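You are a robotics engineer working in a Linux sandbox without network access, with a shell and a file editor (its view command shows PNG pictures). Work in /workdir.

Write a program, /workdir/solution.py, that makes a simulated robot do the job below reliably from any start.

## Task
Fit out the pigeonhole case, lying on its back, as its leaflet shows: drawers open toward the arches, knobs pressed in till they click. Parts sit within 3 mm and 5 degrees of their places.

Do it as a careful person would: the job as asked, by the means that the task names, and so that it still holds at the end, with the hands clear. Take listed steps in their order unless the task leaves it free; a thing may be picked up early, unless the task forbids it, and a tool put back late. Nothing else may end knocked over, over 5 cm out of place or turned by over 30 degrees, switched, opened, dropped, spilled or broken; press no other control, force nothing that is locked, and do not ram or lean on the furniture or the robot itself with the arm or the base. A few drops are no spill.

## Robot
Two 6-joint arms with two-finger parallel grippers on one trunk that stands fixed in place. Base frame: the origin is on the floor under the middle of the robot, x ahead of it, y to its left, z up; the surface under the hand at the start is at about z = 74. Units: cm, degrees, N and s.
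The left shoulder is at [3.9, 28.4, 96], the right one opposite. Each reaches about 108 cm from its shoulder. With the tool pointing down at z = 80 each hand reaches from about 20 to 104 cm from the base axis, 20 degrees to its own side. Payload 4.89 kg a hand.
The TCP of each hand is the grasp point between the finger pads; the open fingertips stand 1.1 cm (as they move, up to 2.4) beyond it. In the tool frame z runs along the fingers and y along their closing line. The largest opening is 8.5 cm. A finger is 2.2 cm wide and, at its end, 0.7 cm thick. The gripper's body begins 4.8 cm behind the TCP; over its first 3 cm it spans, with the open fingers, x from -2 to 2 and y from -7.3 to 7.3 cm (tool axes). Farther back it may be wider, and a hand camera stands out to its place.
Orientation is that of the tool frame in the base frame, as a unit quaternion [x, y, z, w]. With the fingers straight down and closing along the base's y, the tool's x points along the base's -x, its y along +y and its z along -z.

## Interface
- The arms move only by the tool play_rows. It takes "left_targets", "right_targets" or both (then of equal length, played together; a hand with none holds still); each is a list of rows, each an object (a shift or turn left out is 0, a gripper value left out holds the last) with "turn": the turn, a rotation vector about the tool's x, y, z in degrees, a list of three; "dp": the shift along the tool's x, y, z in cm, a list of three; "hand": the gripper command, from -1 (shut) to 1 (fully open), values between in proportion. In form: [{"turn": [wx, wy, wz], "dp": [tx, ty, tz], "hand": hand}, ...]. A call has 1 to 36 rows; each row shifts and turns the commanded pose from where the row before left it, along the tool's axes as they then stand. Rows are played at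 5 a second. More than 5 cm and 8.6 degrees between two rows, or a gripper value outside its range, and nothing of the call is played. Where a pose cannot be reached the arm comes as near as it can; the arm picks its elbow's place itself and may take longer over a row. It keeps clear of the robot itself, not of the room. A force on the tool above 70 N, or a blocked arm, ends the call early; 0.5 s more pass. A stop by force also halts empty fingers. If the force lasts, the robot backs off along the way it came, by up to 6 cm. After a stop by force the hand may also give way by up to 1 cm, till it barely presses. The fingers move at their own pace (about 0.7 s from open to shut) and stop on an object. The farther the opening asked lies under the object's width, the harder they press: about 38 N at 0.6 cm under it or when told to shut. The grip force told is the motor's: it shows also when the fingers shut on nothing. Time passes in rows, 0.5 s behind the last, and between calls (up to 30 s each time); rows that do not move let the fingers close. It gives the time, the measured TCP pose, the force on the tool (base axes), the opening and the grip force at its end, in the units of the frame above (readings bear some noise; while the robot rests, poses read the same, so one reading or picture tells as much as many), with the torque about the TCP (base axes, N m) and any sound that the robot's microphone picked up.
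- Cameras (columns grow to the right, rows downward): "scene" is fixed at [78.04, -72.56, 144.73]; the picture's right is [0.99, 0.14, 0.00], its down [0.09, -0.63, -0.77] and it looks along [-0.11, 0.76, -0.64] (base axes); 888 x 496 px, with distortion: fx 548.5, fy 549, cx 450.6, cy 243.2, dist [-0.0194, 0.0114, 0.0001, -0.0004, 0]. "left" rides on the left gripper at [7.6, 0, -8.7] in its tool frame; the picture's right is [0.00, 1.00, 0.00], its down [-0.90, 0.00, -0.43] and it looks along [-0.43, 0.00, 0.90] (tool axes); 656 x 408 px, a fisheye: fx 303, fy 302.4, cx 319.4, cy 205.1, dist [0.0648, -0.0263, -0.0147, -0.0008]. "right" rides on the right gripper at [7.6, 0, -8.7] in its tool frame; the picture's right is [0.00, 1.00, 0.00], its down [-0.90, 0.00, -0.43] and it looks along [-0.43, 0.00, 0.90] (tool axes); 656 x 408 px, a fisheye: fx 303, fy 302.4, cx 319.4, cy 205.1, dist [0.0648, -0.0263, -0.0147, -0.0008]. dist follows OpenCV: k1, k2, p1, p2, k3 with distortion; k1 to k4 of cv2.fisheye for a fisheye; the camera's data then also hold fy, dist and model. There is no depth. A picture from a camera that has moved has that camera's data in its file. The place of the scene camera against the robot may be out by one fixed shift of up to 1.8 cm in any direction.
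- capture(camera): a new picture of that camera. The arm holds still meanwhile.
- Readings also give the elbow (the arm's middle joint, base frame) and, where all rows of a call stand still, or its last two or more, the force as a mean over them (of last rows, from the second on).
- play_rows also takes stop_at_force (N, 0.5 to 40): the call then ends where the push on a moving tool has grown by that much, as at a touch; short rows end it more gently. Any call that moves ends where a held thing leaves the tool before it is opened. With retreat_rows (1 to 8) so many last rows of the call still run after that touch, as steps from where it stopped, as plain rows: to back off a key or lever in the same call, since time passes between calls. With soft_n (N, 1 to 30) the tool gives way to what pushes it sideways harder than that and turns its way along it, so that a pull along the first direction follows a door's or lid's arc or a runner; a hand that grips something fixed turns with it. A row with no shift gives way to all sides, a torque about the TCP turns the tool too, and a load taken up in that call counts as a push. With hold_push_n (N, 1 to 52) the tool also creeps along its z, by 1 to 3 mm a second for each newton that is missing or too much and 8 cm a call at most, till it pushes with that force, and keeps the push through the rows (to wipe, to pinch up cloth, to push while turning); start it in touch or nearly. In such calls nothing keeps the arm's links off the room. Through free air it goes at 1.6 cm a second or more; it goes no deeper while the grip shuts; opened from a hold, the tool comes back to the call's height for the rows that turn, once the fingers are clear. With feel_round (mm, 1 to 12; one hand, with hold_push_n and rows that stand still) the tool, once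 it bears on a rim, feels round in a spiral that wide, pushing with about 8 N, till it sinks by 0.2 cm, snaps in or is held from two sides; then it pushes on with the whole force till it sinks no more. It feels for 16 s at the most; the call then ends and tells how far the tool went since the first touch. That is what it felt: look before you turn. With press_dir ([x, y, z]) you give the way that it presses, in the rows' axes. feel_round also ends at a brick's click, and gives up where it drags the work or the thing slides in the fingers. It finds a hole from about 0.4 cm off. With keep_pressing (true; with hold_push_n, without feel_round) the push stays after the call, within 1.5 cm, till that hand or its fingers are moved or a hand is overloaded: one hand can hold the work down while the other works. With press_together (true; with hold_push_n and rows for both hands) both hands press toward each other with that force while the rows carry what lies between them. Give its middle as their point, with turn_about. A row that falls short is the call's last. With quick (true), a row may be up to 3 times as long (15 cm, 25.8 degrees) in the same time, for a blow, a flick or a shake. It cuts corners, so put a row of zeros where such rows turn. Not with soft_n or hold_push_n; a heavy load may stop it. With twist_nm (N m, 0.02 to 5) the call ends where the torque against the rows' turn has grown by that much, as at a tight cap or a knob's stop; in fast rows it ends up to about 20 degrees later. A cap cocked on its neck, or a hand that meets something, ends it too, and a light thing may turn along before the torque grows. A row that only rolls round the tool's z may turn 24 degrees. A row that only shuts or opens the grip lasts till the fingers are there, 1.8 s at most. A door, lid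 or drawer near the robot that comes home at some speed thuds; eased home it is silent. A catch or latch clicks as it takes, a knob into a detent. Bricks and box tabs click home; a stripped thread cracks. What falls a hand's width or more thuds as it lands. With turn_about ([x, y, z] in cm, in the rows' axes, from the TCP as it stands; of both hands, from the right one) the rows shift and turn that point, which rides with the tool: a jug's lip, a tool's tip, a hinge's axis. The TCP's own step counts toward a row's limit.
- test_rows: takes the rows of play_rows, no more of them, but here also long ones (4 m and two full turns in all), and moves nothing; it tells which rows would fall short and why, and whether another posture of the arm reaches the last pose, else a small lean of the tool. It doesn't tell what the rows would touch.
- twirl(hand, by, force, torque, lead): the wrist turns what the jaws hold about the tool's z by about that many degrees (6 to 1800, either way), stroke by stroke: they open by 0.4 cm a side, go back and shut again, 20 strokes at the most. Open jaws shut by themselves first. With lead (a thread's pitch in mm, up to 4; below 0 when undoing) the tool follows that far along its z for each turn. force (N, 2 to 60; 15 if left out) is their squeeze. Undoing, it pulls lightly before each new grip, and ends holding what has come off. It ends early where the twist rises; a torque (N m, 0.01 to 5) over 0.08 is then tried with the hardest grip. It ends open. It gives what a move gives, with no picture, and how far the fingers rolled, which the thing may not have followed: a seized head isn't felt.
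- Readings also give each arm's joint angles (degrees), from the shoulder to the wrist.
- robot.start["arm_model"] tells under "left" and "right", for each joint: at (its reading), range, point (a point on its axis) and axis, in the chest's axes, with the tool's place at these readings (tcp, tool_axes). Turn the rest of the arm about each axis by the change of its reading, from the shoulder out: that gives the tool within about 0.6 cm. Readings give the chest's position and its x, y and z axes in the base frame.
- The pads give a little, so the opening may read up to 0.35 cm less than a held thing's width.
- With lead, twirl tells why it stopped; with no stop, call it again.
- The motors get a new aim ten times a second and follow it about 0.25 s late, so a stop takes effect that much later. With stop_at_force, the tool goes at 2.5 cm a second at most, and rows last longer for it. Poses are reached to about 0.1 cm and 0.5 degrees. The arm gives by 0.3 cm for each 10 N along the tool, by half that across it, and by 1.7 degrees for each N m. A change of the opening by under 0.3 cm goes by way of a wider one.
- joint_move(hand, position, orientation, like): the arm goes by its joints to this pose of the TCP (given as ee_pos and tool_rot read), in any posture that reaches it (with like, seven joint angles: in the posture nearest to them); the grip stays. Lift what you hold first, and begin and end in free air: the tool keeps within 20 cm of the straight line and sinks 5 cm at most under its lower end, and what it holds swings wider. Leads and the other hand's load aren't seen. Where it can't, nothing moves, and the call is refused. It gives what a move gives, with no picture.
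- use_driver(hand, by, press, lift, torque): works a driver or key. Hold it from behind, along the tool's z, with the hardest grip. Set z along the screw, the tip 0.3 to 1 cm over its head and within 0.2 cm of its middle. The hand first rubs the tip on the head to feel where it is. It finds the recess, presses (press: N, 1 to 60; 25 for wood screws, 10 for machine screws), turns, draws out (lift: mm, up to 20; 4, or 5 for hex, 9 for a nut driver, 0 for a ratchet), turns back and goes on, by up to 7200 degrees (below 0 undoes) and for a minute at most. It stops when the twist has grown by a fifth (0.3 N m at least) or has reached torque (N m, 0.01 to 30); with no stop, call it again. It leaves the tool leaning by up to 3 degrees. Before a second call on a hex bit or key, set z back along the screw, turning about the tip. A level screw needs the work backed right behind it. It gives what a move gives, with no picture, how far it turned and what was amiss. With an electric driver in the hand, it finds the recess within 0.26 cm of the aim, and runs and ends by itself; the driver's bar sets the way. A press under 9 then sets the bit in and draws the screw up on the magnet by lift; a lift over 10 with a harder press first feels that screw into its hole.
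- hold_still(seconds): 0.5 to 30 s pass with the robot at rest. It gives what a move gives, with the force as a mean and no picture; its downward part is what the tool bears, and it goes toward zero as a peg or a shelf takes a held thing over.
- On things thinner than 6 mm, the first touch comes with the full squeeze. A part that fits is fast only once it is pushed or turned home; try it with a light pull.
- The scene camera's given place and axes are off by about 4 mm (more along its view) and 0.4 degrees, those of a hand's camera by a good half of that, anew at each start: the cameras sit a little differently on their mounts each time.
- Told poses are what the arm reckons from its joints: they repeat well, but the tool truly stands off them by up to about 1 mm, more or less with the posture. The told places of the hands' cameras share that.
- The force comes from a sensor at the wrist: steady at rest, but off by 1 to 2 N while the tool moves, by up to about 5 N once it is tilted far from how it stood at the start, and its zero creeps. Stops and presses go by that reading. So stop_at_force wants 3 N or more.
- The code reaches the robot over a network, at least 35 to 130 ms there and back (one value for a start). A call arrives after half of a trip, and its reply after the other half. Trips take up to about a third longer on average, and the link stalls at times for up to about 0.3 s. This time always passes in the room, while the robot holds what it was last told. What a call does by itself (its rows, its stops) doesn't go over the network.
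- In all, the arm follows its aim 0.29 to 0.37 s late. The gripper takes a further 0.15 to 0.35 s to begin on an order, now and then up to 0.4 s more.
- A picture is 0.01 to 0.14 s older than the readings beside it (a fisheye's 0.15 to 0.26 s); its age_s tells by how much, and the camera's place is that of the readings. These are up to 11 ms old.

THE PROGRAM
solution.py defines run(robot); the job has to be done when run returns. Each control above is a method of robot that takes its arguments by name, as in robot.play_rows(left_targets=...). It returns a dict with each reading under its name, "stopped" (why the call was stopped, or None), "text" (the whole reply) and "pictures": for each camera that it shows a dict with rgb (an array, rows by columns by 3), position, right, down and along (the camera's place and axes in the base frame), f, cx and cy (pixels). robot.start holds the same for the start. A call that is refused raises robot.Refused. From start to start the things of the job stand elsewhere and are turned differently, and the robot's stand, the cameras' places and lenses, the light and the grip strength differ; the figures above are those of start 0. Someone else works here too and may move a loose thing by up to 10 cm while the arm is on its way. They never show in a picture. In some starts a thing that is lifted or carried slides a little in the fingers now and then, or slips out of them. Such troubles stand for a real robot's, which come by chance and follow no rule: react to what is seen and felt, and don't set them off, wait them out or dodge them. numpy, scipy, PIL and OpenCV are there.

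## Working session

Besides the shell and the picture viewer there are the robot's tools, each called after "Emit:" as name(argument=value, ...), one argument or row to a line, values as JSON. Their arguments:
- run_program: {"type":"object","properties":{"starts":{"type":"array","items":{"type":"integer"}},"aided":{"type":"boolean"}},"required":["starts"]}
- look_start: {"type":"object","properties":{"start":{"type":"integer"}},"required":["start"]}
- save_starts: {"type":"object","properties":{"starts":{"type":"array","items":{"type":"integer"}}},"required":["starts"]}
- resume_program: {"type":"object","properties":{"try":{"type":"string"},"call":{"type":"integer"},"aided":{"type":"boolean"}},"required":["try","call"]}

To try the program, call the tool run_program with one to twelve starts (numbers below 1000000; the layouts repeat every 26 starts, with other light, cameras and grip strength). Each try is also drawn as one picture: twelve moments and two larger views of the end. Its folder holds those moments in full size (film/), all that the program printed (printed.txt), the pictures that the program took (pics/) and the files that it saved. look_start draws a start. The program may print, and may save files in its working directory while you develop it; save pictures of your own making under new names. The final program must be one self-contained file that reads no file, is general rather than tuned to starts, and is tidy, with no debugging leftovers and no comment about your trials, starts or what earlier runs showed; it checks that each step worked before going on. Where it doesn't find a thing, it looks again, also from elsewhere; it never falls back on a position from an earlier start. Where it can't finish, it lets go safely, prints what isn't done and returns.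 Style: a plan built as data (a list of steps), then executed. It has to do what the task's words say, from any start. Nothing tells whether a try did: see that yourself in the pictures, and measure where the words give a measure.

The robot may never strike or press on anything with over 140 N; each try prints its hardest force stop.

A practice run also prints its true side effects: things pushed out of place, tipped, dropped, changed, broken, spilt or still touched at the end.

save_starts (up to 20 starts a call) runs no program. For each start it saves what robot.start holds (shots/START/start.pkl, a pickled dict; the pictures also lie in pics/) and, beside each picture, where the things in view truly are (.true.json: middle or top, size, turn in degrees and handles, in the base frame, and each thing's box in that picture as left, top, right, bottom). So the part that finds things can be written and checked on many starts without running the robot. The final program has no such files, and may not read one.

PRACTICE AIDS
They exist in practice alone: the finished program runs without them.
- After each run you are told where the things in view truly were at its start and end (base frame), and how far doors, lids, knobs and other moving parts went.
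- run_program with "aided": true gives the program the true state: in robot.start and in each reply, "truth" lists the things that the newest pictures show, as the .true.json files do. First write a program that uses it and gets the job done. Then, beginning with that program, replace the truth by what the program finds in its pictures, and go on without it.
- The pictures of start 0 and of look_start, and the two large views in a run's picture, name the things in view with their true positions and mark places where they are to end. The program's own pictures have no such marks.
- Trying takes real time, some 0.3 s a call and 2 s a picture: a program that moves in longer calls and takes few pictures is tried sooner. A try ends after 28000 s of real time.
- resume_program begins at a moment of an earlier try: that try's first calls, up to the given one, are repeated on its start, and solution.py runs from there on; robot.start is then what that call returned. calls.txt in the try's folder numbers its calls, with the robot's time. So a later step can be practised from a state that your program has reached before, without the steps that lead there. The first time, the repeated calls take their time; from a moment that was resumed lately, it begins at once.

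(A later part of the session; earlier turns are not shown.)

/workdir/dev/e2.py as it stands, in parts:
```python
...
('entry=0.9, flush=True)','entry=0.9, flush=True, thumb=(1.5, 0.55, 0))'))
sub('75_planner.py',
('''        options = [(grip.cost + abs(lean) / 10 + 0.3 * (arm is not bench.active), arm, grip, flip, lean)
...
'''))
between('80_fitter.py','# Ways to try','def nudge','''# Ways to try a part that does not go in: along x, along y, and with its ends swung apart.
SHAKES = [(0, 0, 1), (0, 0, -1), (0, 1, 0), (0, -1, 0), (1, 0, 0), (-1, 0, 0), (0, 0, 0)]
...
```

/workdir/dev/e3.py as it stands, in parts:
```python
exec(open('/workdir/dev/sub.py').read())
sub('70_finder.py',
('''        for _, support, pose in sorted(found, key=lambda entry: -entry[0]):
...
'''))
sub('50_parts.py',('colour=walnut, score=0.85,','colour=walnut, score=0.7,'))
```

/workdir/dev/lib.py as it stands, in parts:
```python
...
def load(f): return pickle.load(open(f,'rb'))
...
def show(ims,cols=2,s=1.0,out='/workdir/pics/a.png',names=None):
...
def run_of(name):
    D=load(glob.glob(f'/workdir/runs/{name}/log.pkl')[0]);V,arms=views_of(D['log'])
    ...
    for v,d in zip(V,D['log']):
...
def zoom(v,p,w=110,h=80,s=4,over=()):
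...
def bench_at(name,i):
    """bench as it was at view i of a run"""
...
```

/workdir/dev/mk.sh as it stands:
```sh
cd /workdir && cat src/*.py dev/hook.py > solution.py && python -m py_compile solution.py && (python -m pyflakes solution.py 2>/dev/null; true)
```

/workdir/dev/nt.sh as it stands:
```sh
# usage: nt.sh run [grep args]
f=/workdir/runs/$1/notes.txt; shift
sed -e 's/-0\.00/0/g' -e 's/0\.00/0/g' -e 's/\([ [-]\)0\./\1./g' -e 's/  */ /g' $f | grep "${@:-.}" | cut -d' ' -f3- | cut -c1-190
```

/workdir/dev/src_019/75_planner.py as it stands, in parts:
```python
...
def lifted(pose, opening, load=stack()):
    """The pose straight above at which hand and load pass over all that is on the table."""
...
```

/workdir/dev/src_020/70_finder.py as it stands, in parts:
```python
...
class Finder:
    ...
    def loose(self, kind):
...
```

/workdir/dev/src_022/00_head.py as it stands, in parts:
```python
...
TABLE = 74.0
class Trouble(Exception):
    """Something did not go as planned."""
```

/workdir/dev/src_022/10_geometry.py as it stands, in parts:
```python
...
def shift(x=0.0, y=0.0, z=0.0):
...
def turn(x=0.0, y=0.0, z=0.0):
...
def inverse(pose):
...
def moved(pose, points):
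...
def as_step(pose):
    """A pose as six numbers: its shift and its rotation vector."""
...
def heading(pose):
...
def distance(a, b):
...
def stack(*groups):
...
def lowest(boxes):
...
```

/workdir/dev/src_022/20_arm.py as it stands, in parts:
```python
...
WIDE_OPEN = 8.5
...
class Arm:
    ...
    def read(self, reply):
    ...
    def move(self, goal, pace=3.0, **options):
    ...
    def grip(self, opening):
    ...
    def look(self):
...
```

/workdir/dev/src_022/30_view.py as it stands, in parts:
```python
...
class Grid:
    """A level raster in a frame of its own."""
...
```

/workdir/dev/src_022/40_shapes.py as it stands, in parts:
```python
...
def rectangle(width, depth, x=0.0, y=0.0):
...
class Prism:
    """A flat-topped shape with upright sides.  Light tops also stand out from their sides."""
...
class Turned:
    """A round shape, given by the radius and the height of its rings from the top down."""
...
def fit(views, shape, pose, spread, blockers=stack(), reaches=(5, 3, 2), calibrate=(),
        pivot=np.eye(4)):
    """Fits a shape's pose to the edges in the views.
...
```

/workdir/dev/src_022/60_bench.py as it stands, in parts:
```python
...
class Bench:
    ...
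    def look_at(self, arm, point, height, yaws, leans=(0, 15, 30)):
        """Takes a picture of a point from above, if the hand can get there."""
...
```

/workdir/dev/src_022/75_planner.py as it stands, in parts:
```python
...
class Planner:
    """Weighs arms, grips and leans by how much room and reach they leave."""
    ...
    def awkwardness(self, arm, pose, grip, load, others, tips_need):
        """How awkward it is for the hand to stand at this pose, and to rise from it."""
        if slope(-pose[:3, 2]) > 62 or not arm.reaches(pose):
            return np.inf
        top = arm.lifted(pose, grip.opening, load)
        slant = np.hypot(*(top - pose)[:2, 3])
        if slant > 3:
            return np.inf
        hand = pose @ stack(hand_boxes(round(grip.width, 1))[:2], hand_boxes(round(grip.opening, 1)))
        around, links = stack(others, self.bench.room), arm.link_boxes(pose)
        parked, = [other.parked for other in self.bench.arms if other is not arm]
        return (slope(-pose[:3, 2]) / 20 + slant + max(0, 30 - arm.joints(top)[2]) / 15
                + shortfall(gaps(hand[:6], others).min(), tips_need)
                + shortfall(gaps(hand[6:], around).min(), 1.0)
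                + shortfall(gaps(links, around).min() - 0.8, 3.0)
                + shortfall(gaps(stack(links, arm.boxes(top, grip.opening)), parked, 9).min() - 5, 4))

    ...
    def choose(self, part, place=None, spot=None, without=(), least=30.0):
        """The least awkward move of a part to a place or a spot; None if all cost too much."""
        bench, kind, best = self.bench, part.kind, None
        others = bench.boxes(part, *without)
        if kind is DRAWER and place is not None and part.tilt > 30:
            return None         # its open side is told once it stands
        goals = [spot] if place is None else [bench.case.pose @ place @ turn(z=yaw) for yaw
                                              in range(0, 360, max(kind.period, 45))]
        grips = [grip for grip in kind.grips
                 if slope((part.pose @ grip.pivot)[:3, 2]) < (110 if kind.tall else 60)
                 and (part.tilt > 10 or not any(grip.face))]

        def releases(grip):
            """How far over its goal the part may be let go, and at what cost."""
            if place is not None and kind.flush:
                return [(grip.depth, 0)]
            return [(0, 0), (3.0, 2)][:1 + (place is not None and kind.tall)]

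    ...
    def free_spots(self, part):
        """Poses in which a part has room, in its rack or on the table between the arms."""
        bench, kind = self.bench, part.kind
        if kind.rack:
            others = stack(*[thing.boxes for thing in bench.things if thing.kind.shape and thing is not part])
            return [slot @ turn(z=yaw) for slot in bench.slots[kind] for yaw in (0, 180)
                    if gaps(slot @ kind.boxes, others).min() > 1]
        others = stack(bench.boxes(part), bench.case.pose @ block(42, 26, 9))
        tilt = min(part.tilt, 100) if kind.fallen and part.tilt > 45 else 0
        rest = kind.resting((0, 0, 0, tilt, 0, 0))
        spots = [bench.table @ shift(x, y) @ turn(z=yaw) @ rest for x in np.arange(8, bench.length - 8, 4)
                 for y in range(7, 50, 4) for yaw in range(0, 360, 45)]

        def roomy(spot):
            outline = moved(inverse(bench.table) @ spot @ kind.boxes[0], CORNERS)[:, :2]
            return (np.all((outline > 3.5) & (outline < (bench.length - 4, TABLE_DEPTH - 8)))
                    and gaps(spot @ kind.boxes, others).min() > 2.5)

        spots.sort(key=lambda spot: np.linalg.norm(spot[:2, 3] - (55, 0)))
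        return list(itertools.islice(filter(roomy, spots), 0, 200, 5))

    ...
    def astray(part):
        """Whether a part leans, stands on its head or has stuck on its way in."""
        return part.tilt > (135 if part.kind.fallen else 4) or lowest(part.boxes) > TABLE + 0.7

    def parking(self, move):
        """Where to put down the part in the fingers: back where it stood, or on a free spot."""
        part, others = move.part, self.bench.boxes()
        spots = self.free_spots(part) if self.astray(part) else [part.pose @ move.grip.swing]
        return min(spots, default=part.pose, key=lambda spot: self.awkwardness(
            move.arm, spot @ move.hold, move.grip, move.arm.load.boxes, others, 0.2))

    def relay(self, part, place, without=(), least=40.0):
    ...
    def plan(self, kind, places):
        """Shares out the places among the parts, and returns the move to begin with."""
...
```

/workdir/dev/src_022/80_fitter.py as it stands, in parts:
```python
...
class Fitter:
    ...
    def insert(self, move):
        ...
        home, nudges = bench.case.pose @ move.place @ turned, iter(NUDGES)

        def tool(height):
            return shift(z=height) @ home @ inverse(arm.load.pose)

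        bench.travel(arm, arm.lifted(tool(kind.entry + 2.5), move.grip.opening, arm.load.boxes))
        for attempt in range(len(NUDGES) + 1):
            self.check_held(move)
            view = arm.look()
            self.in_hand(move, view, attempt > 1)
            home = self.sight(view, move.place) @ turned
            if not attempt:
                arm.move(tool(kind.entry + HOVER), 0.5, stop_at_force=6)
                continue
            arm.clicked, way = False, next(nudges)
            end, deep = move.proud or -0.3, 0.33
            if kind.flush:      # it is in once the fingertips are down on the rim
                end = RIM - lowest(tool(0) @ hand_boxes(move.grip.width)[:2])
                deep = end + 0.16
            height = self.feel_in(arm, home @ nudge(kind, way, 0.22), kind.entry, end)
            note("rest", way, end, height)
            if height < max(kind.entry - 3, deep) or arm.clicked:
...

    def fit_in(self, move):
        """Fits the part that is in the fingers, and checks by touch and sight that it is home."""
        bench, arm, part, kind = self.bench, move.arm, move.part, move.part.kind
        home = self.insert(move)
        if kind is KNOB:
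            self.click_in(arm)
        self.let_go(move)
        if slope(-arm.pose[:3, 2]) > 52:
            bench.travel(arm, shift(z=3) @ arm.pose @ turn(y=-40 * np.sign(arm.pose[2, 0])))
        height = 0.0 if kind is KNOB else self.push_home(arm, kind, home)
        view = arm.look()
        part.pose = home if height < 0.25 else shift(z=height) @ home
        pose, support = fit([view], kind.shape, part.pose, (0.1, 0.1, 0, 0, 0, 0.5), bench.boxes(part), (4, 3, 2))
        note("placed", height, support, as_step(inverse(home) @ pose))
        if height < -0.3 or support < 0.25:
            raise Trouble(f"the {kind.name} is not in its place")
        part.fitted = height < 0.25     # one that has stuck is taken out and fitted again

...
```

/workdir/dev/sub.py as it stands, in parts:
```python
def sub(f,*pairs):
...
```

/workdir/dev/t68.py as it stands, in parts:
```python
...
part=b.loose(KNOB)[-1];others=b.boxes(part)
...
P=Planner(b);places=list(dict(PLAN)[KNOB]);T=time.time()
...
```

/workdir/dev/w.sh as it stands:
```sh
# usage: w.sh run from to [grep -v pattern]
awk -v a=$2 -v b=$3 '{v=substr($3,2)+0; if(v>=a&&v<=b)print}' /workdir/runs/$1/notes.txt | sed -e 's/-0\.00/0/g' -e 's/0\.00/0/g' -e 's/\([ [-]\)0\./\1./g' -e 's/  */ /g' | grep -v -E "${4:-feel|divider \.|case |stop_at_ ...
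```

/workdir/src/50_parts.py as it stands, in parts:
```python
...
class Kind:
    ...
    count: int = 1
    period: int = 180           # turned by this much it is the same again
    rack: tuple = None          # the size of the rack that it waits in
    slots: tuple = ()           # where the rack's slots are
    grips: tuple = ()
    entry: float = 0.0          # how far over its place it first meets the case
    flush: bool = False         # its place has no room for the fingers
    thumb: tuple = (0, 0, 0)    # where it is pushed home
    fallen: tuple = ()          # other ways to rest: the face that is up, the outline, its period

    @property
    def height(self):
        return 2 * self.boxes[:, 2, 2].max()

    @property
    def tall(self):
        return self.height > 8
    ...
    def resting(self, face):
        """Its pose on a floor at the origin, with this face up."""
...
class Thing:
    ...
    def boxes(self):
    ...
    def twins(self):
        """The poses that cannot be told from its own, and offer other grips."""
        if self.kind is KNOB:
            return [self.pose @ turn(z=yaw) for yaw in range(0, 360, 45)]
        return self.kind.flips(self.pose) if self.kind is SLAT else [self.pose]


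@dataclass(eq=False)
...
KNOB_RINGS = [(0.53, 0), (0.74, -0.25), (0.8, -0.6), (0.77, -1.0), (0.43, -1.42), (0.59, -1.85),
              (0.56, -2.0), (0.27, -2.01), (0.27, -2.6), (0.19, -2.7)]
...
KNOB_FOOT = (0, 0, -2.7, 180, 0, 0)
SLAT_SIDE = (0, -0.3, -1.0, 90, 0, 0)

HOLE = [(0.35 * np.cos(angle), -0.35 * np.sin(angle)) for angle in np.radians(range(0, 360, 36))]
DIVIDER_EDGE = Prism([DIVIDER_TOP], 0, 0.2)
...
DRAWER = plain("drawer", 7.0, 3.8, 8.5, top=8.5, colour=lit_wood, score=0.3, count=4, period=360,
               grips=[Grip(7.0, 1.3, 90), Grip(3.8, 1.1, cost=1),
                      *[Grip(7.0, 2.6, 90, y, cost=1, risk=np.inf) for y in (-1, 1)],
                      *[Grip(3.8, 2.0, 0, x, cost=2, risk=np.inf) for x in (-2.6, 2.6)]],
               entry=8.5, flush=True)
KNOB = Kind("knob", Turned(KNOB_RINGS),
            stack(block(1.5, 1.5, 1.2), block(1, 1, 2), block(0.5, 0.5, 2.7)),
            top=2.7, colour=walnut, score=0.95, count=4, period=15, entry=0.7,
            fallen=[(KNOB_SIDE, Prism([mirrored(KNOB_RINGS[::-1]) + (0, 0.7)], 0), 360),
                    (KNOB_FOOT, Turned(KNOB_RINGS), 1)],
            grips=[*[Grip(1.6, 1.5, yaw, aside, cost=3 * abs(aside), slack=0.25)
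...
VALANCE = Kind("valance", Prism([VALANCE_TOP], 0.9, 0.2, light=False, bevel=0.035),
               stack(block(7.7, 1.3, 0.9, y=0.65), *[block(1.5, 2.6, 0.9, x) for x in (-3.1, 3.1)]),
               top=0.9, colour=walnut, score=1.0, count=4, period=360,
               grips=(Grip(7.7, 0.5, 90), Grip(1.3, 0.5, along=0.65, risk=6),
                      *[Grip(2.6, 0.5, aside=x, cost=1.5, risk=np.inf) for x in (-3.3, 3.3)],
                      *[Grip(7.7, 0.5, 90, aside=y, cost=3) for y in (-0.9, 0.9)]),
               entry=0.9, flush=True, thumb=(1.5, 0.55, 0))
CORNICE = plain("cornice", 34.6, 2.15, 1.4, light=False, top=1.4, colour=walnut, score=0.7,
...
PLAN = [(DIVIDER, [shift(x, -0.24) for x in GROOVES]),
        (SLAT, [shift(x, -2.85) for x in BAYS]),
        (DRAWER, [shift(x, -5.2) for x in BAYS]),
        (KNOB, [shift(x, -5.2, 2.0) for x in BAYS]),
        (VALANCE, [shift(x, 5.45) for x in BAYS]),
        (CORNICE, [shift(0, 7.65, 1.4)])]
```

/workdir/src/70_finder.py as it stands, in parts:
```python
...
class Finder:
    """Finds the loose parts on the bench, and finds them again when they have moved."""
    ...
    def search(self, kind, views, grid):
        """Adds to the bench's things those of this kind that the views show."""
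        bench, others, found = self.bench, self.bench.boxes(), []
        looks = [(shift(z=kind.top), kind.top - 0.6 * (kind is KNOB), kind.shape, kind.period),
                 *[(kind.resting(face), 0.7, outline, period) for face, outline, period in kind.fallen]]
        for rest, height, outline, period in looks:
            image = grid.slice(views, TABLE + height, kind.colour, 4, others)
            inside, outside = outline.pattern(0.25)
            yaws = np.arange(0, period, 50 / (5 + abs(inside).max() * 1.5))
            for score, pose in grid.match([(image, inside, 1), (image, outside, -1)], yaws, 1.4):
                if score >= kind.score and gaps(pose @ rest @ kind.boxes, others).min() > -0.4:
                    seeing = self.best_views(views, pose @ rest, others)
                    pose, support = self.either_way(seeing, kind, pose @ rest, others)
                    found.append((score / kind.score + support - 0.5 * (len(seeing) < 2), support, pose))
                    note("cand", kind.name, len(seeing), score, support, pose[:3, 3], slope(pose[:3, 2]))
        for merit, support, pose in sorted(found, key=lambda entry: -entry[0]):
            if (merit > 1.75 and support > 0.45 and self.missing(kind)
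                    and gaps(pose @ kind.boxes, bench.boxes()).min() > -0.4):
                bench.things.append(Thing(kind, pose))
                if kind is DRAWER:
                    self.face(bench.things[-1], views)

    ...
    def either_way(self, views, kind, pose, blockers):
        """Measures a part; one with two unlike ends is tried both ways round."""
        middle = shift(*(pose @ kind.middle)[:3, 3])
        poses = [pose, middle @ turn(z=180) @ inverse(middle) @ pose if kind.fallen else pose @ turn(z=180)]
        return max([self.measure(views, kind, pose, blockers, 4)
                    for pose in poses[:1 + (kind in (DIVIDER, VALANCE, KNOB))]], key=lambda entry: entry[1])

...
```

View /workdir/runs/022_start51/film.png

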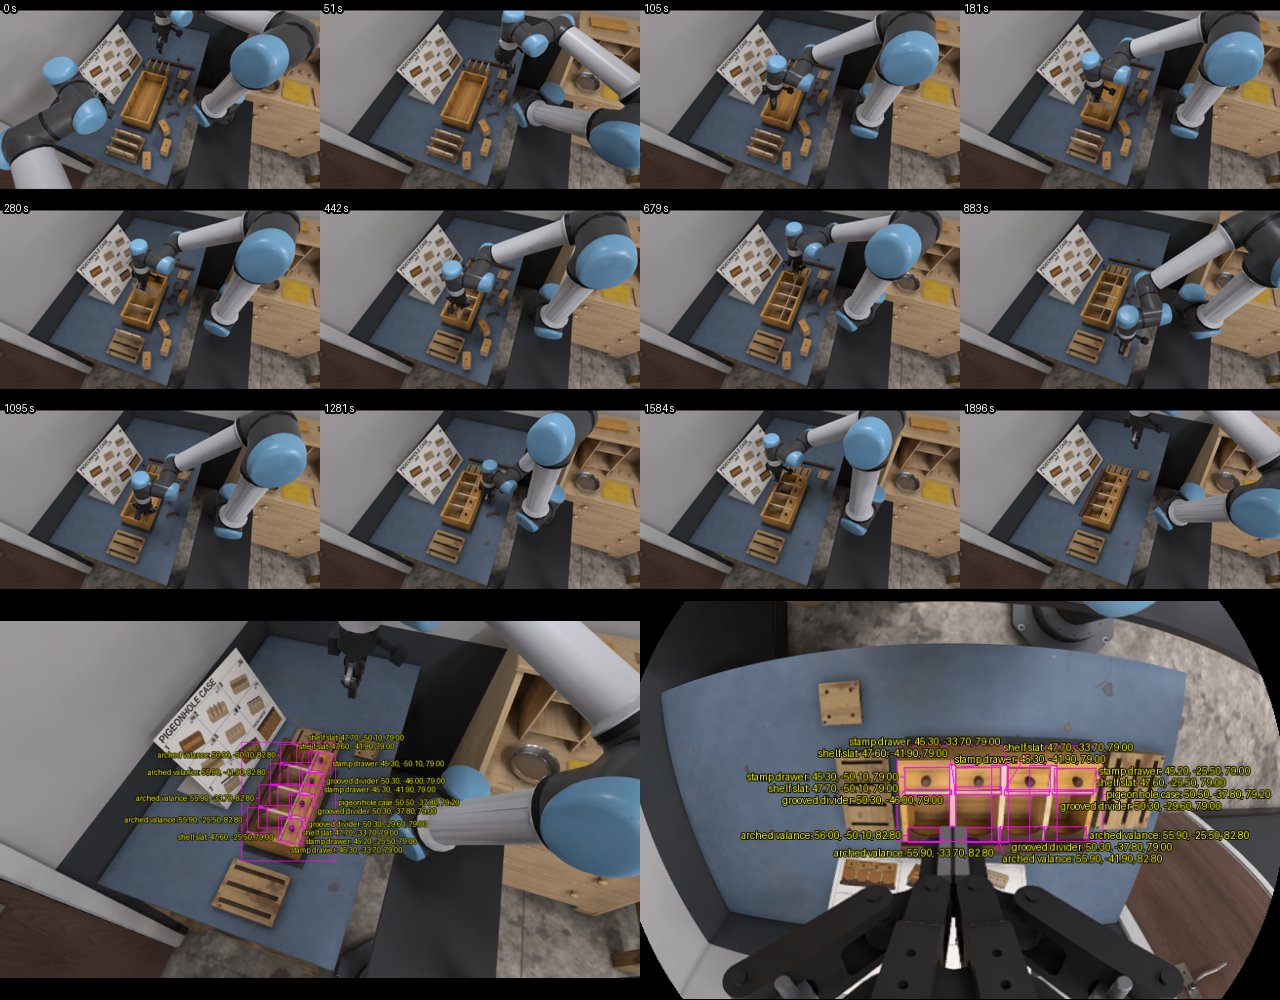

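```bash
cd /workdir && export OMP_NUM_THREADS=1 && sh dev/w.sh 022_start45 150 260 | cut -c1-150 | head -30; cat > dev/t71.py <<'E'
exec(open('/workdir/dev/lib.py').read())
def note(*a): pass
V,arms,D=run_of('022_start45')
print([(i,v.tag.split('/')[1]) for i,v in enumerate(V) if i>152][:14],len(V))
p=np.array([65.6,-22.2,75.3])
ims=[zoom(V[i],p,60,45,3) for i in range(157,161)]
V,arms,D=run_of('022_start51')
ims+=[cv2.resize(V[i].rgb,(360,224)) for i in (len(V)-1,len(V)-3)]
show(ims,3)
E
python dev/t71.py; sh dev/nt.sh 022_start51 -E "move (val|corn)|trouble"
```

```text
1698s c1014 v150 shut 7.72 [.02 0 -.03 0 .11 0] .57 [0 -.01 0 0 0 0]
1707s c1018 v151 held .37 .37 [0 -.01 -.01 0 .19 0]
1710s c1021 v152 held .37 .37 [0 0 .01 0 .14 0]
1728s c1034 v152 rest 0 0 0 .48 .47
1736s c1039 v152 push -.07 [.10 0 .90 -.03 0 -.02]
1738s c1042 v153 placed -.07 .63 [.09 .13 0 0 0 -.17]
1739s c1043 v153 move valance -12.30 left [66.54 -21.41 74.90] 0 G(7.7,0.5,90,0.0,0.0) -90 10 1.00
1746s c1047 v154 pick .73 .79 [-.07 -.05 0 0 0 -.32]
1754s c1050 v155 pick .64 .70 [0 -.03 0 0 0 .16]
1763s c1058 v156 shut 7.72 [-.02 0 .03 0 -.14 0] .55 [0 0 0 0 0 0]
1766s c1059 v156 > play_rows [] stopped in row 14 (left hand): the held thing left the tool; the commanded pose is now the measured one
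1766s c1059 v156 trouble the valance is not in the fingers
1766s c1059 v156 recover valance -12.30 left [66.44 -21.42 74.90] 0 G(7.7,0.5,90,0.0,0.0) -90 10 1.00
1804s c1075 v160 cand valance 4 1.22 .40 [65.11 -22.80 74.90] 0
1804s c1075 v160 cand valance 4 1.19 .40 [65.12 -22.80 74.90] 0
1858s c1105 v170 cand valance 5 1.09 .54 [65.11 -22.85 74.90] 0
1927s c1138 v180 cand valance 5 1.17 .47 [66.20 -21.71 74.90] 0
1979s c1168 v190 cand valance 5 1.09 .53 [65.09 -22.83 74.90] 0
1993s c1172 v190 END
[(153, 'carry_out'), (154, 'carry_out'), (155, 'carry_out'), (156, 'carry_out'), (157, 'seek'), (158, 'seek'), (159, 'seek'), (160, 'seek'), (161, 'survey'), (162, 'survey'), (163, 'survey'), (164, 'survey'), (165, 'survey'), (166, 'survey')] 191
v112 move valance 12.30 right [32.24 -34.65 74.90] 0 G(7.7,0.5,90,0.0,0.0) -90 20 2.09
v118 move valance -12.30 right [36.28 -55.77 74.90] 0 G(7.7,0.5,90,0.0,0.0) -90 0 3.87
v124 move valance True right [36.26 -45.00 74.90] 0 G(7.7,0.5,90,0.9,0.0) -90 0 7.18
v127 trouble the valance is not in the fingers
v131 move valance 4.10 right [65.09 -6.67 74.90] 0 G(7.7,0.5,90,0.0,0.0) -90 0 0
v137 move valance True right [30.92 -58.22 74.90] 0 G(1.3,0.5,0,0.0,0.0) 180 10 1.85
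v140 move valance -4.10 right [67.26 -4.65 74.90] 0 G(7.7,0.5,90,0.0,0.0) -90 0 0
v146 move cornice 0 right [44.94 -73.86 75.40] 0 G(2.1,1.05,0,0,0) 180 0 0
v151 trouble the cornice is not in the fingers
v155 move cornice 0 right [44.90 -73.77 75.40] 0 G(2.1,1.05,0,0,0) 0 0 0
```

View /workdir/pics/a.png

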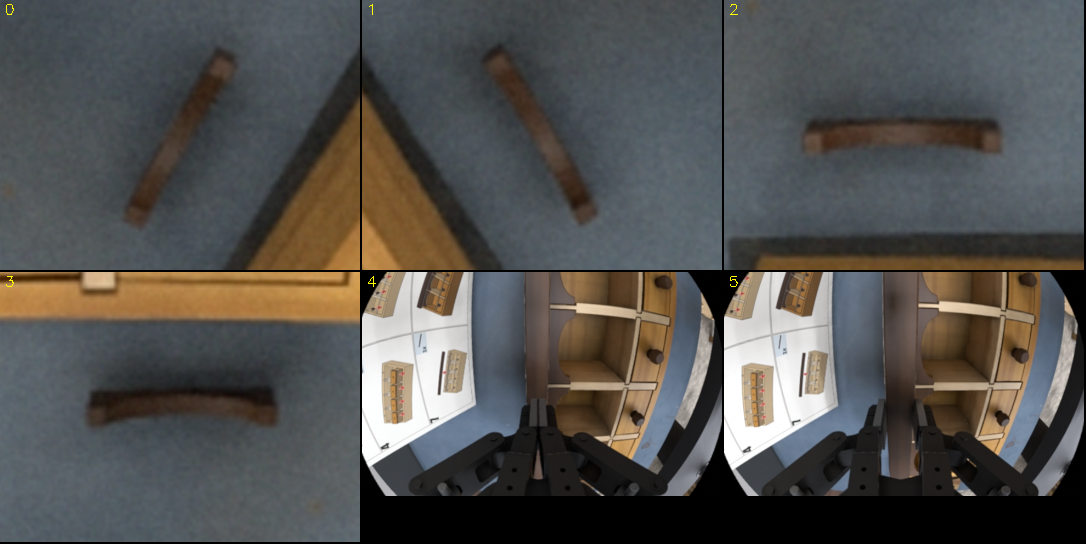

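```bash
cd /workdir && export OMP_NUM_THREADS=1 && cat > /tmp/e1.py <<'E'
exec(open('/workdir/dev/sub.py').read())
sub('50_parts.py',
('''        if self.kind is KNOB:
            return [self.pose @ turn(z=yaw) for yaw in range(0, 360, 45)]
''','''        if self.kind is KNOB:
            return [self.pose @ turn(z=yaw) for yaw in range(0, 360, 45)]
        if self.kind is VALANCE:
            return [self.pose, self.pose @ shift(z=-self.kind.height) @ turn(y=180)]
'''),
('''               entry=0.9, flush=True, thumb=(1.5, 0.55, 0))''',
'''               entry=0.9, flush=True, thumb=(1.5, 0.55, 0),
               fallen=[((0, -1.3, -0.45, 90, 0, 0), Prism([rectangle(7.7, 1.1)], 0), 180)])'''))
sub('70_finder.py',
("@ pose if kind.fallen else pose @ turn(z=180)]","@ pose if kind is KNOB else pose @ turn(z=180)]"))
sub('75_planner.py',
('''        around, links = stack(others''','''        if lowest(hand) < TABLE - 0.15:
            return np.inf
        around, links = stack(others'''),
('''        if kind is DRAWER and place is not None and part.tilt > 30:
            return None         # its open side is told once it stands''',
'''        if kind in (DRAWER, VALANCE) and place is not None and part.tilt > 30:
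            return None         # which way it faces is told once it is set right'''),
("< (110 if kind.tall else 60)","< (60 if kind is KNOB else 110)"),
("if kind.fallen and part.tilt > 45 else 0","if kind is KNOB and part.tilt > 45 else 0"),
("(135 if part.kind.fallen else 4)","(135 if part.kind is KNOB else 4)"),
('''        part, others = move.part, self.bench.boxes()
        spots = self.free_spots(part) if self.astray(part) else [part.pose @ move.grip.swing]
        return min(spots, default=part.pose, key=lambda spot: self.awkwardness(
            move.arm, spot @ move.hold, move.grip, move.arm.load.boxes, others, 0.2))
''','''        part, load, others = move.part, move.arm.load, self.bench.boxes()
        spots = [part.pose @ move.grip.swing] * (not self.astray(part)) + self.free_spots(part)
        costs = [self.awkwardness(move.arm, spot @ inverse(load.pose), move.grip, load.boxes, others, 0.2)
                 for spot in spots]
        if min(costs, default=np.inf) == np.inf:
            raise Trouble(f"there is no room to put the {part.kind.name} down")
        return spots[np.argmin(costs)]
'''))
sub('80_fitter.py',
('''        view = arm.look()
        part.pose = home if height < 0.25 else shift(z=height) @ home
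        pose, support = fit([view], kind.shape, part.pose, (0.1, 0.1, 0, 0, 0, 0.5), bench.boxes(part), (4, 3, 2))
        note("placed", height, support, as_step(inverse(home) @ pose))
        if height < -0.3 or support < 0.25:
''','''        part.pose = home if height < 0.25 else shift(z=height) @ home
        note("placed", height)
        if height < -0.3 or not self.in_sight(arm, part):
'''),
('''    def fit_in(self, move):''','''    def in_sight(self, arm, part):
        """Whether a picture shows the part where it has been put; else one from elsewhere."""
        bench = self.bench
        arm.move(arm.lifted(arm.pose, WIDE_OPEN), 1.5)
        arm.grip(WIDE_OPEN)
        for yaw in (None, 0, 90):
            views = [arm.look()] if yaw is None else bench.look_at(
                arm, part.pose[:3, 3], TABLE + 20, heading(bench.case.pose) + yaw + np.array([0, 180]))
            pose, support = fit(views, part.kind.shape, part.pose, (0.1, 0.1, 0, 0, 0, 0.5),
                                bench.boxes(part), (4, 3, 2))
            note("in sight", yaw, support, as_step(inverse(part.pose) @ pose))
            if support > 0.25:
                return True
        return False

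    def fit_in(self, move):'''))
E
python /tmp/e1.py; cat dev/t68.py; cat > dev/t72.py <<'E'
exec(open('/workdir/dev/lib.py').read())
def note(*a): print(*a)
b,V=bench_at('022_start45',160)
F=Finder(b);P=Planner(b);base=list(b.things)
print(VALANCE.resting(VALANCE.fallen[0][0]))
for vs,grid in ((V[157:161],Grid(shift(66.4,-21.4,TABLE),(-35,35),(-35,35),.2)),(V[161:171],Grid(b.table,(-4,b.length),(-4,70),.2)),(V[171:181],Grid(b.table,(-4,b.length),(-4,70),.2))):
    b.things=list(base);F.search(VALANCE,vs,grid)
    for t in b.loose(VALANCE): print('found',moved(t.pose,(0,0,-.45)),t.pose[:3,1],t.pose[:3,2])
t0=time.time();m=P.plan(VALANCE,[PLAN[4][1][0]]);print(m.cost,m.arm.name,m.grip,m.place,m.goal[:3,3],(m.part.pose@m.hold)[:3,2],(m.goal@m.hold)[:3,2],time.time()-t0)
E
python dev/t72.py
```

```text
exec(open('/workdir/dev/lib.py').read())
def note(*a): print(*a)
for a,z in((105,109),(111,114),(121,124)):
    b,V=bench_at('021_start49',a);F=Finder(b)
    F.search(KNOB,V[a:z],Grid(shift(97,-1,TABLE),(-35,35),(-35,35),.2))
    print([(t.pose[:3,3],round(t.tilt)) for t in b.loose(KNOB)])
part=b.loose(KNOB)[-1];others=b.boxes(part)
for ids in([109],[109,110],[124],[124,125]):
    p,s=F.measure([V[i] for i in ids],KNOB,part.pose,others,6);print(ids,s,p[:3,3],agreement(V[ids[-1]],KNOB.shape,p,others))
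P=Planner(b);places=list(dict(PLAN)[KNOB]);T=time.time()
for leg in range(7):
    if not b.loose(KNOB): break
    m=P.plan(KNOB,places);home=m.place is not None;g=m.grip
    print(f' [t{m.part.tilt:.0f} {m.arm.name[0]} G{g.width},{g.depth},{g.aside} tool {slope(-(m.part.pose@m.hold)[:3,2]):.0f}/{slope(-(m.goal@m.hold)[:3,2]):.0f} c{m.cost:.0f} p{m.proud}]'+('' if home else '>'),m.goal[:3,3],round(time.time()-T))
    b.things.remove(m.part);b.things.append(Thing(KNOB,m.goal,home));b.active=m.arm
    places=[p for p in places if p is not m.place]
[[ 1.    0.    0.    0.  ]
 [ 0.    0.    1.    0.45]
 [ 0.   -1.    0.    1.3 ]
 [ 0.    0.    0.    1.  ]]
cand valance 4 1.1918964 0.39903846153846156 [ 65.12 -22.8   74.9 ] 0.0
cand valance 4 1.7220055 0.9759615384615384 [ 65.34 -22.57  75.2 ] 90.27125324182836
found [ 65.66 -22.25  75.2 ] [ 0.  0. -1.] [-0.72 -0.7  -0.  ]
cand valance 5 1.0856045 0.535645472061657 [ 65.11 -22.85  74.9 ] 0.0
cand valance 5 1.5185173 0.9826923076923076 [ 65.35 -22.58  75.19] 89.72809617430961
found [ 65.67 -22.26  75.19] [-0. -0. -1.] [-0.71 -0.7   0.  ]
cand valance 5 1.1715946 0.4657534246575342 [ 66.2  -21.71  74.9 ] 8.537736462515939e-07
cand valance 5 1.5082786 0.9826923076923076 [ 65.28 -22.61  75.3 ] 90.23232113710175
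found [ 65.6  -22.29  75.3 ] [ 0.01 -0.   -1.  ] [-0.72 -0.7  -0.  ]
7.5116581171852745 right Grip(width=7.7, depth=0.5, yaw=90, aside=-0.9, along=0.0, cost=3, risk=0.0, slew=0.0, slack=0.35, face=(0, 0, 0, 0, 0, 0)) None [46.33 -9.29 74.9 ] [ 0.55  0.53 -0.64] [ 0.46  0.45 -0.77] 4.412485837936401
```

```bash
cd /workdir; cat dev/t27.py; cat dev/t69.py
```

```text
exec(open('/workdir/dev/lib.py').read())
def note(*a): pass
def world(n):
    b=bench_of(n);b.things=[];b.unknown=stack();r=0;b.active=b.arms[0]
    for k,p in load(f'/workdir/dev/found{n}.pkl'):
        if k=='rack': kind=Kind('rack',None,stack(block(*(DIVIDER,SLAT)[r].rack,1.9,top=-7)));r+=1
        else: kind=KN[k]
        if kind is DRAWER: p=min([tpose(t) for t in truth(n) if 'drawer' in t['name']],key=lambda q:distance(p,q))
        b.things.append(Thing(kind,p))
    b.case=b.things[0];return b
if __name__=='__main__':
  for n in map(int,sys.argv[1:]):
    b=world(n);P=Planner(b);o=f'{n}:';T=time.time()
    for kind,places in PLAN:
        o+=' '+kind.name[:3].upper();places=list(places)
        for leg in range(9):
            parts=[t for t in b.things if t.kind is kind and not t.fitted]
            if not parts: break
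            try: m=P.plan(kind,places)
            except Trouble: o+=' FAIL';break
            home=m.place is not None
            lean=round(np.degrees(np.arcsin((m.part.pose@m.hold)[2,0])))
            o+=' '+m.arm.name[0]+(f'{lean}' if lean else '')+(f'a{m.grip.aside}' if m.grip.aside else '')+(f's{m.grip.slew}' if m.grip.slew else '')+('L' if any(m.grip.face) else '')+(f'w' if m.grip.width!=kind.grips[0].width else '')+(f'({m.cost:.0f})' if m.cost>2.5 else '')+('' if home else '>')
            b.things.remove(m.part);b.things.append(Thing(kind,m.goal,home));b.active=m.arm
            places=[p for p in places if p is not m.place]
    print(o,f'{time.time()-T:.0f}s',flush=True)
import re,glob,sys,collections
for kind,count in(('knob',4),('valance',4),('cornice',1),('knob holder',1),('drawer',4)):
  print(kind)
  for f in sorted(glob.glob(f'/workdir/runs/{sys.argv[1]}*/notes.txt')):
    G=collections.OrderedDict()
    for l in open(f):
        m=re.match(r'\d+s c\d+ v(\d+) cand '+kind+r' ([\d.]+) ([\d.]+) ([\d.]+) \[',l)
        if m: G.setdefault(m.group(1),[]).append((float(m.group(3)),float(m.group(4))))
    print('  ',f.split('/')[-2][9:],' | '.join(f'v{v} '+' '.join(f'{a:.1f}/{b:.2f}'.replace('0.','.') for a,b in sorted(c,key=lambda c:-sum(c))[:count+2 if k==0 else 2]) for k,(v,c) in enumerate(G.items()))[:170])
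```

```bash
cd /workdir && export OMP_NUM_THREADS=1 && cat > dev/t73.py <<'E'
exec(open('/workdir/dev/lib.py').read())
C=[]
def note(*a): C.append(a)
for name in sys.argv[1:]:
    name=os.path.basename(name)
    V,arms,D=run_of(name);k=[i for i,v in enumerate(V) if v.tag.startswith('pick')][0]
    b,V=bench_at(name,k);old=b.loose(VALANCE);b.things=[t for t in b.things if t.kind not in(VALANCE,KNOB)]
    vs=[v for v in V[2:k] if 'take_stock' not in v.tag]
    C.clear();Finder(b).search(VALANCE,vs,Grid(b.table,(-4,b.length),(-4,70),.2))
    new=b.loose(VALANCE)
    print(name,len(new),np.array([min(distance(t.pose,o.pose) for o in old) for t in new]),'flat',np.array(sorted([c[3]+c[4] for c in C if c[6]<45])[::-1][:5]),'edge',np.array(sorted([c[3]+c[4] for c in C if c[6]>45])[::-1][:3]),flush=True)
E
(python dev/t73.py runs/022_start{27,28,30,32,33,34} > /tmp/a.txt &  python dev/t73.py runs/022_start{35,38,45,48,49,51} > /tmp/b.txt; wait); cat /tmp/a.txt /tmp/b.txt; (python dev/t27.py 4 7 11 15 > /tmp/a.txt & python dev/t27.py 17 19 21 2 > /tmp/b.txt; wait); cat /tmp/a.txt /tmp/b.txt
```

```text
022_start27 4 [0. 0. 0. 0.] flat [2.6  2.59 2.45 2.26] edge [1.91 1.9  1.87]
022_start28 4 [0. 0. 0. 0.] flat [2.52 2.49 2.45 2.2 ] edge [1.88 1.87 1.8 ]
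022_start30 4 [0. 0. 0. 0.] flat [2.37 2.36 2.33 2.21] edge [1.78 1.71]
022_start32 4 [0. 0. 0. 0.] flat [2.68 2.47 2.47 2.14] edge [1.93 1.87 1.77]
022_start33 4 [0. 0. 0. 0.] flat [2.57 2.51 2.38 2.26] edge [1.85 1.79 1.77]
022_start34 4 [0. 0. 0. 0.] flat [2.5  2.43 2.41 2.41] edge [1.81 1.69 1.67]
022_start35 4 [0.01 0.   0.   0.  ] flat [2.52 2.37 2.36 2.13] edge [1.92 1.9  1.62]
022_start38 4 [0. 0. 0. 0.] flat [2.48 2.45 2.18 1.87] edge [1.79 1.71]
022_start45 4 [0. 0. 0. 0.] flat [2.62 2.48 2.26 2.16] edge [1.94 1.87 1.77]
022_start48 4 [0. 0. 0. 0.] flat [2.34 2.32 2.29 2.1 ] edge [1.81 1.79 1.66]
022_start49 4 [0. 0. 0. 0.] flat [2.45 2.29 2.19 2.15] edge [1.87 1.75 1.59]
022_start51 4 [0.   0.   0.   0.01] flat [2.51 2.36 2.34 2.12] edge [1.84 1.75]
4: DIV l l l SLA r r10 r-20(5) l40(6) DRA l l l l KNO l r r40(4) rLw> r-30a0.3L(4) VAL r r r r COR r-30(3) 54s
7: DIV r r r SLA r r r r DRA r r r r KNO r ra0.45 r20a-0.45(4) ra0.45(6) VAL r20 r20(3) r(4) rw> r COR r 34s
11: DIV l l l SLA r r r r-20(3) DRA r r r r KNO r r r r VAL l l l rw> l COR r-20(3)> l 11s
15: DIV l l l SLA r r r r-20(3) DRA r r r r KNO r r r r-35(4) VAL r r-10 r r40w(4)> r COR r40s-35(10)> r 18s
17: DIV l l l SLA r r r10 l10 DRA l l l l KNO l l r l20 VAL l l r rw> r COR r35s-20(7)> l 12s
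19: DIV l l l SLA r r r r10 DRA r r r r KNO r r r-10 r40a0.3L(4) VAL r r r r-10 COR r30(3) 12s
21: DIV l l l SLA r r10 l10 l20(3) DRA l l l l KNO l l l l10 VAL l l l l10(3) COR r-40s-35(11)> l 32s
2: DIV l l l SLA l l10 l10 l10 DRA l l l l KNO l l l(4) l-10a-0.45(4) VAL l l-10 l-10(3) lw> l COR r40(5)> l 44s
```

```bash
cd /workdir && export OMP_NUM_THREADS=1 && cat > /tmp/e1.py <<'E'
exec(open('/workdir/dev/sub.py').read())
sub('50_parts.py',
("    fallen: tuple = ()          # other ways to rest: the face that is up, the outline, its period",
 "    fallen: tuple = ()          # other ways to rest: upper face, outline, period, how unlikely"),
("+ (0, 0.7)], 0), 360),","+ (0, 0.7)], 0), 360, 0),"),
("(KNOB_FOOT, Turned(KNOB_RINGS), 1)]","(KNOB_FOOT, Turned(KNOB_RINGS), 1, 0)]"),
("fallen=[((0, -1.3, -0.45, 90, 0, 0), Prism([rectangle(7.7, 1.1)], 0), 180)])","fallen=[(VALANCE_EDGE, Prism([rectangle(7.7, 1.1)], 0), 180, 0.35)])"),
("SLAT_SIDE = (0, -0.3, -1.0, 90, 0, 0)\n","SLAT_SIDE = (0, -0.3, -1.0, 90, 0, 0)\nVALANCE_EDGE = (0, -1.3, -0.45, 90, 0, 0)\n"))
sub('70_finder.py',
("kind.shape, kind.period),\n                 *[(kind.resting(face), 0.7, outline, period) for face, outline, period in kind.fallen]]\n        for rest, height, outline, period in looks:",
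 "kind.shape, kind.period, 0),\n                 *[(kind.resting(face), 0.7, *facts) for face, *facts in kind.fallen]]\n        for rest, height, outline, period, doubt in looks:"),
("found.append((score / kind.score + support - 0.5 * (len(seeing) < 2), support, pose))",
 "merit = score / kind.score + support - doubt - 0.5 * (len(seeing) < 2)\n                    found.append((merit, support, pose))"))
E
python /tmp/e1.py; sh dev/w.sh 022_start28 110 119; echo; sh dev/w.sh 022_start48 134 141; python dev/t39.py 3 0.65 022_start28:111,112,113 022_start48:136,137,138
```

```text
1280s c818 v110 placed 0 .97 [.03 -.10 0 0 0 0]
1281s c819 v110 move knob 12.30 left [83.10 10.18 76.70] 0 G(1.6,1.5,0,0.45,0.0) 180 10 3.63
1291s c823 v111 pick .85 .75 [.05 .11 0 0 0 0]
1299s c826 v112 pick .67 .52 [-.06 -.01 0 0 0 0]
1307s c834 v113 shut 1.55 [.07 0 0 0 .11 0] 0 [0 0 0 0 0 0]
1307s c834 v113 trouble the knob is not seen in the fingers
1307s c834 v113 recover knob 12.30 left [83.04 10.10 76.70] 0 G(1.6,1.5,0,0.45,0.0) 180 10 3.63
1336s c848 v117 cand knob 4 1.56 .70 [83.09 10.11 76.70] 0
1336s c848 v117 cand knob 1 1.01 .46 [53.07 22.61 76.70] 0
1336s c848 v117 cand knob 3 .98 .29 [70.24 -4.50 76.70] 0
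1336s c848 v117 cand knob 1 .98 .44 [55.84 -1.57 74.96] 79.00
1336s c848 v117 cand knob 1 1.14 .59 [51.58 23.83 74.03] 180
1336s c848 v117 cand knob 4 1.03 .53 [83.21 10.36 74.06] 179.60
1336s c848 v117 move knob 12.30 left [83.09 10.11 76.70] 0 G(1.6,1.5,120,0.45,0.0) 120 20 8.62
1350s c852 v118 pick .72 .64 [0 -.17 0 0 0 0]
1358s c855 v119 pick .71 .58 [-.01 .01 0 0 0 0]

1553s c972 v134 shut 7.71 [-.01 0 .02 0 -.19 0] .53 [0 -.01 0 0 0 0]
1562s c976 v135 held .31 .31 [0 0 .01 0 .24 0]
1565s c979 v136 held .37 .37 [0 0 0 0 .27 0]
1585s c995 v136 rest 0 0 0 .54 .55
1592s c1000 v136 push -.04 [-.20 .10 .80 .01 -.03 -.01]
1594s c1003 v137 placed -.04 .52 [.13 .09 0 0 0 .08]
1595s c1004 v137 move valance -4.10 left [71.02 -23.47 74.90] 0 G(7.7,0.5,90,0.0,0.0) -90 20 2.02
1607s c1008 v138 pick .66 .70 [.10 .06 0 0 0 -1.46]
1615s c1011 v139 pick .51 .44 [-.01 .02 0 0 0 -.24]
1622s c1019 v140 shut 7.71 [.06 0 -.08 0 -.03 0] .27 [.01 .01 0 0 0 0]
1637s c1024 v141 held .24 .24 [.01 -.01 .04 0 -.43 0]
```

View /workdir/pics/a.png

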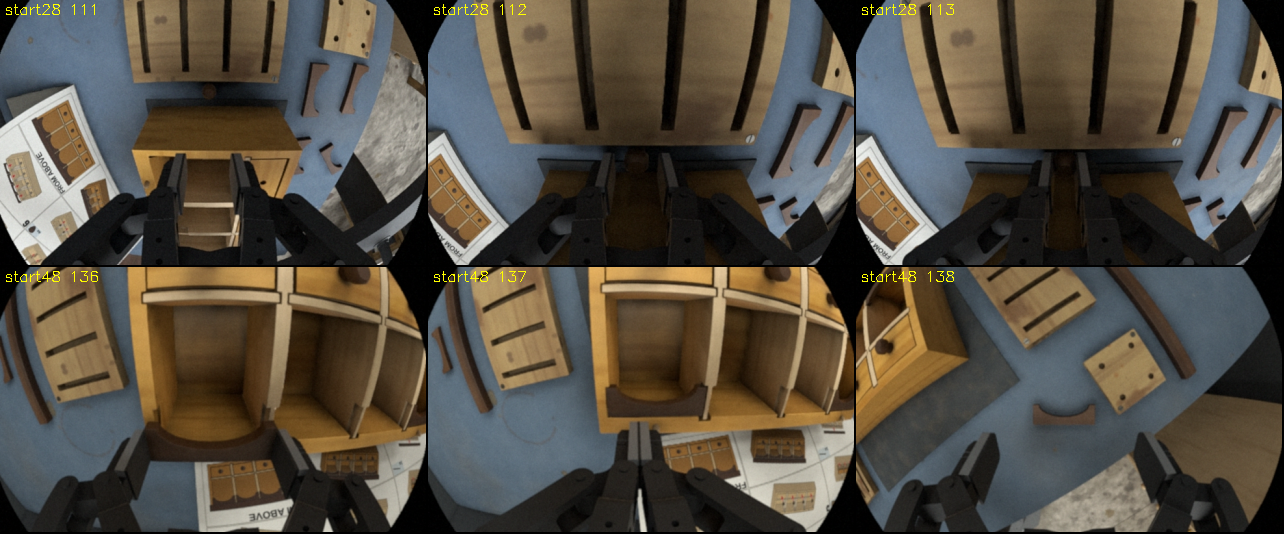

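```bash
cd /workdir && sh dev/mk.sh && rm -rf dev/src_023 && cp -r src dev/src_023
```

```text
(no output)
```

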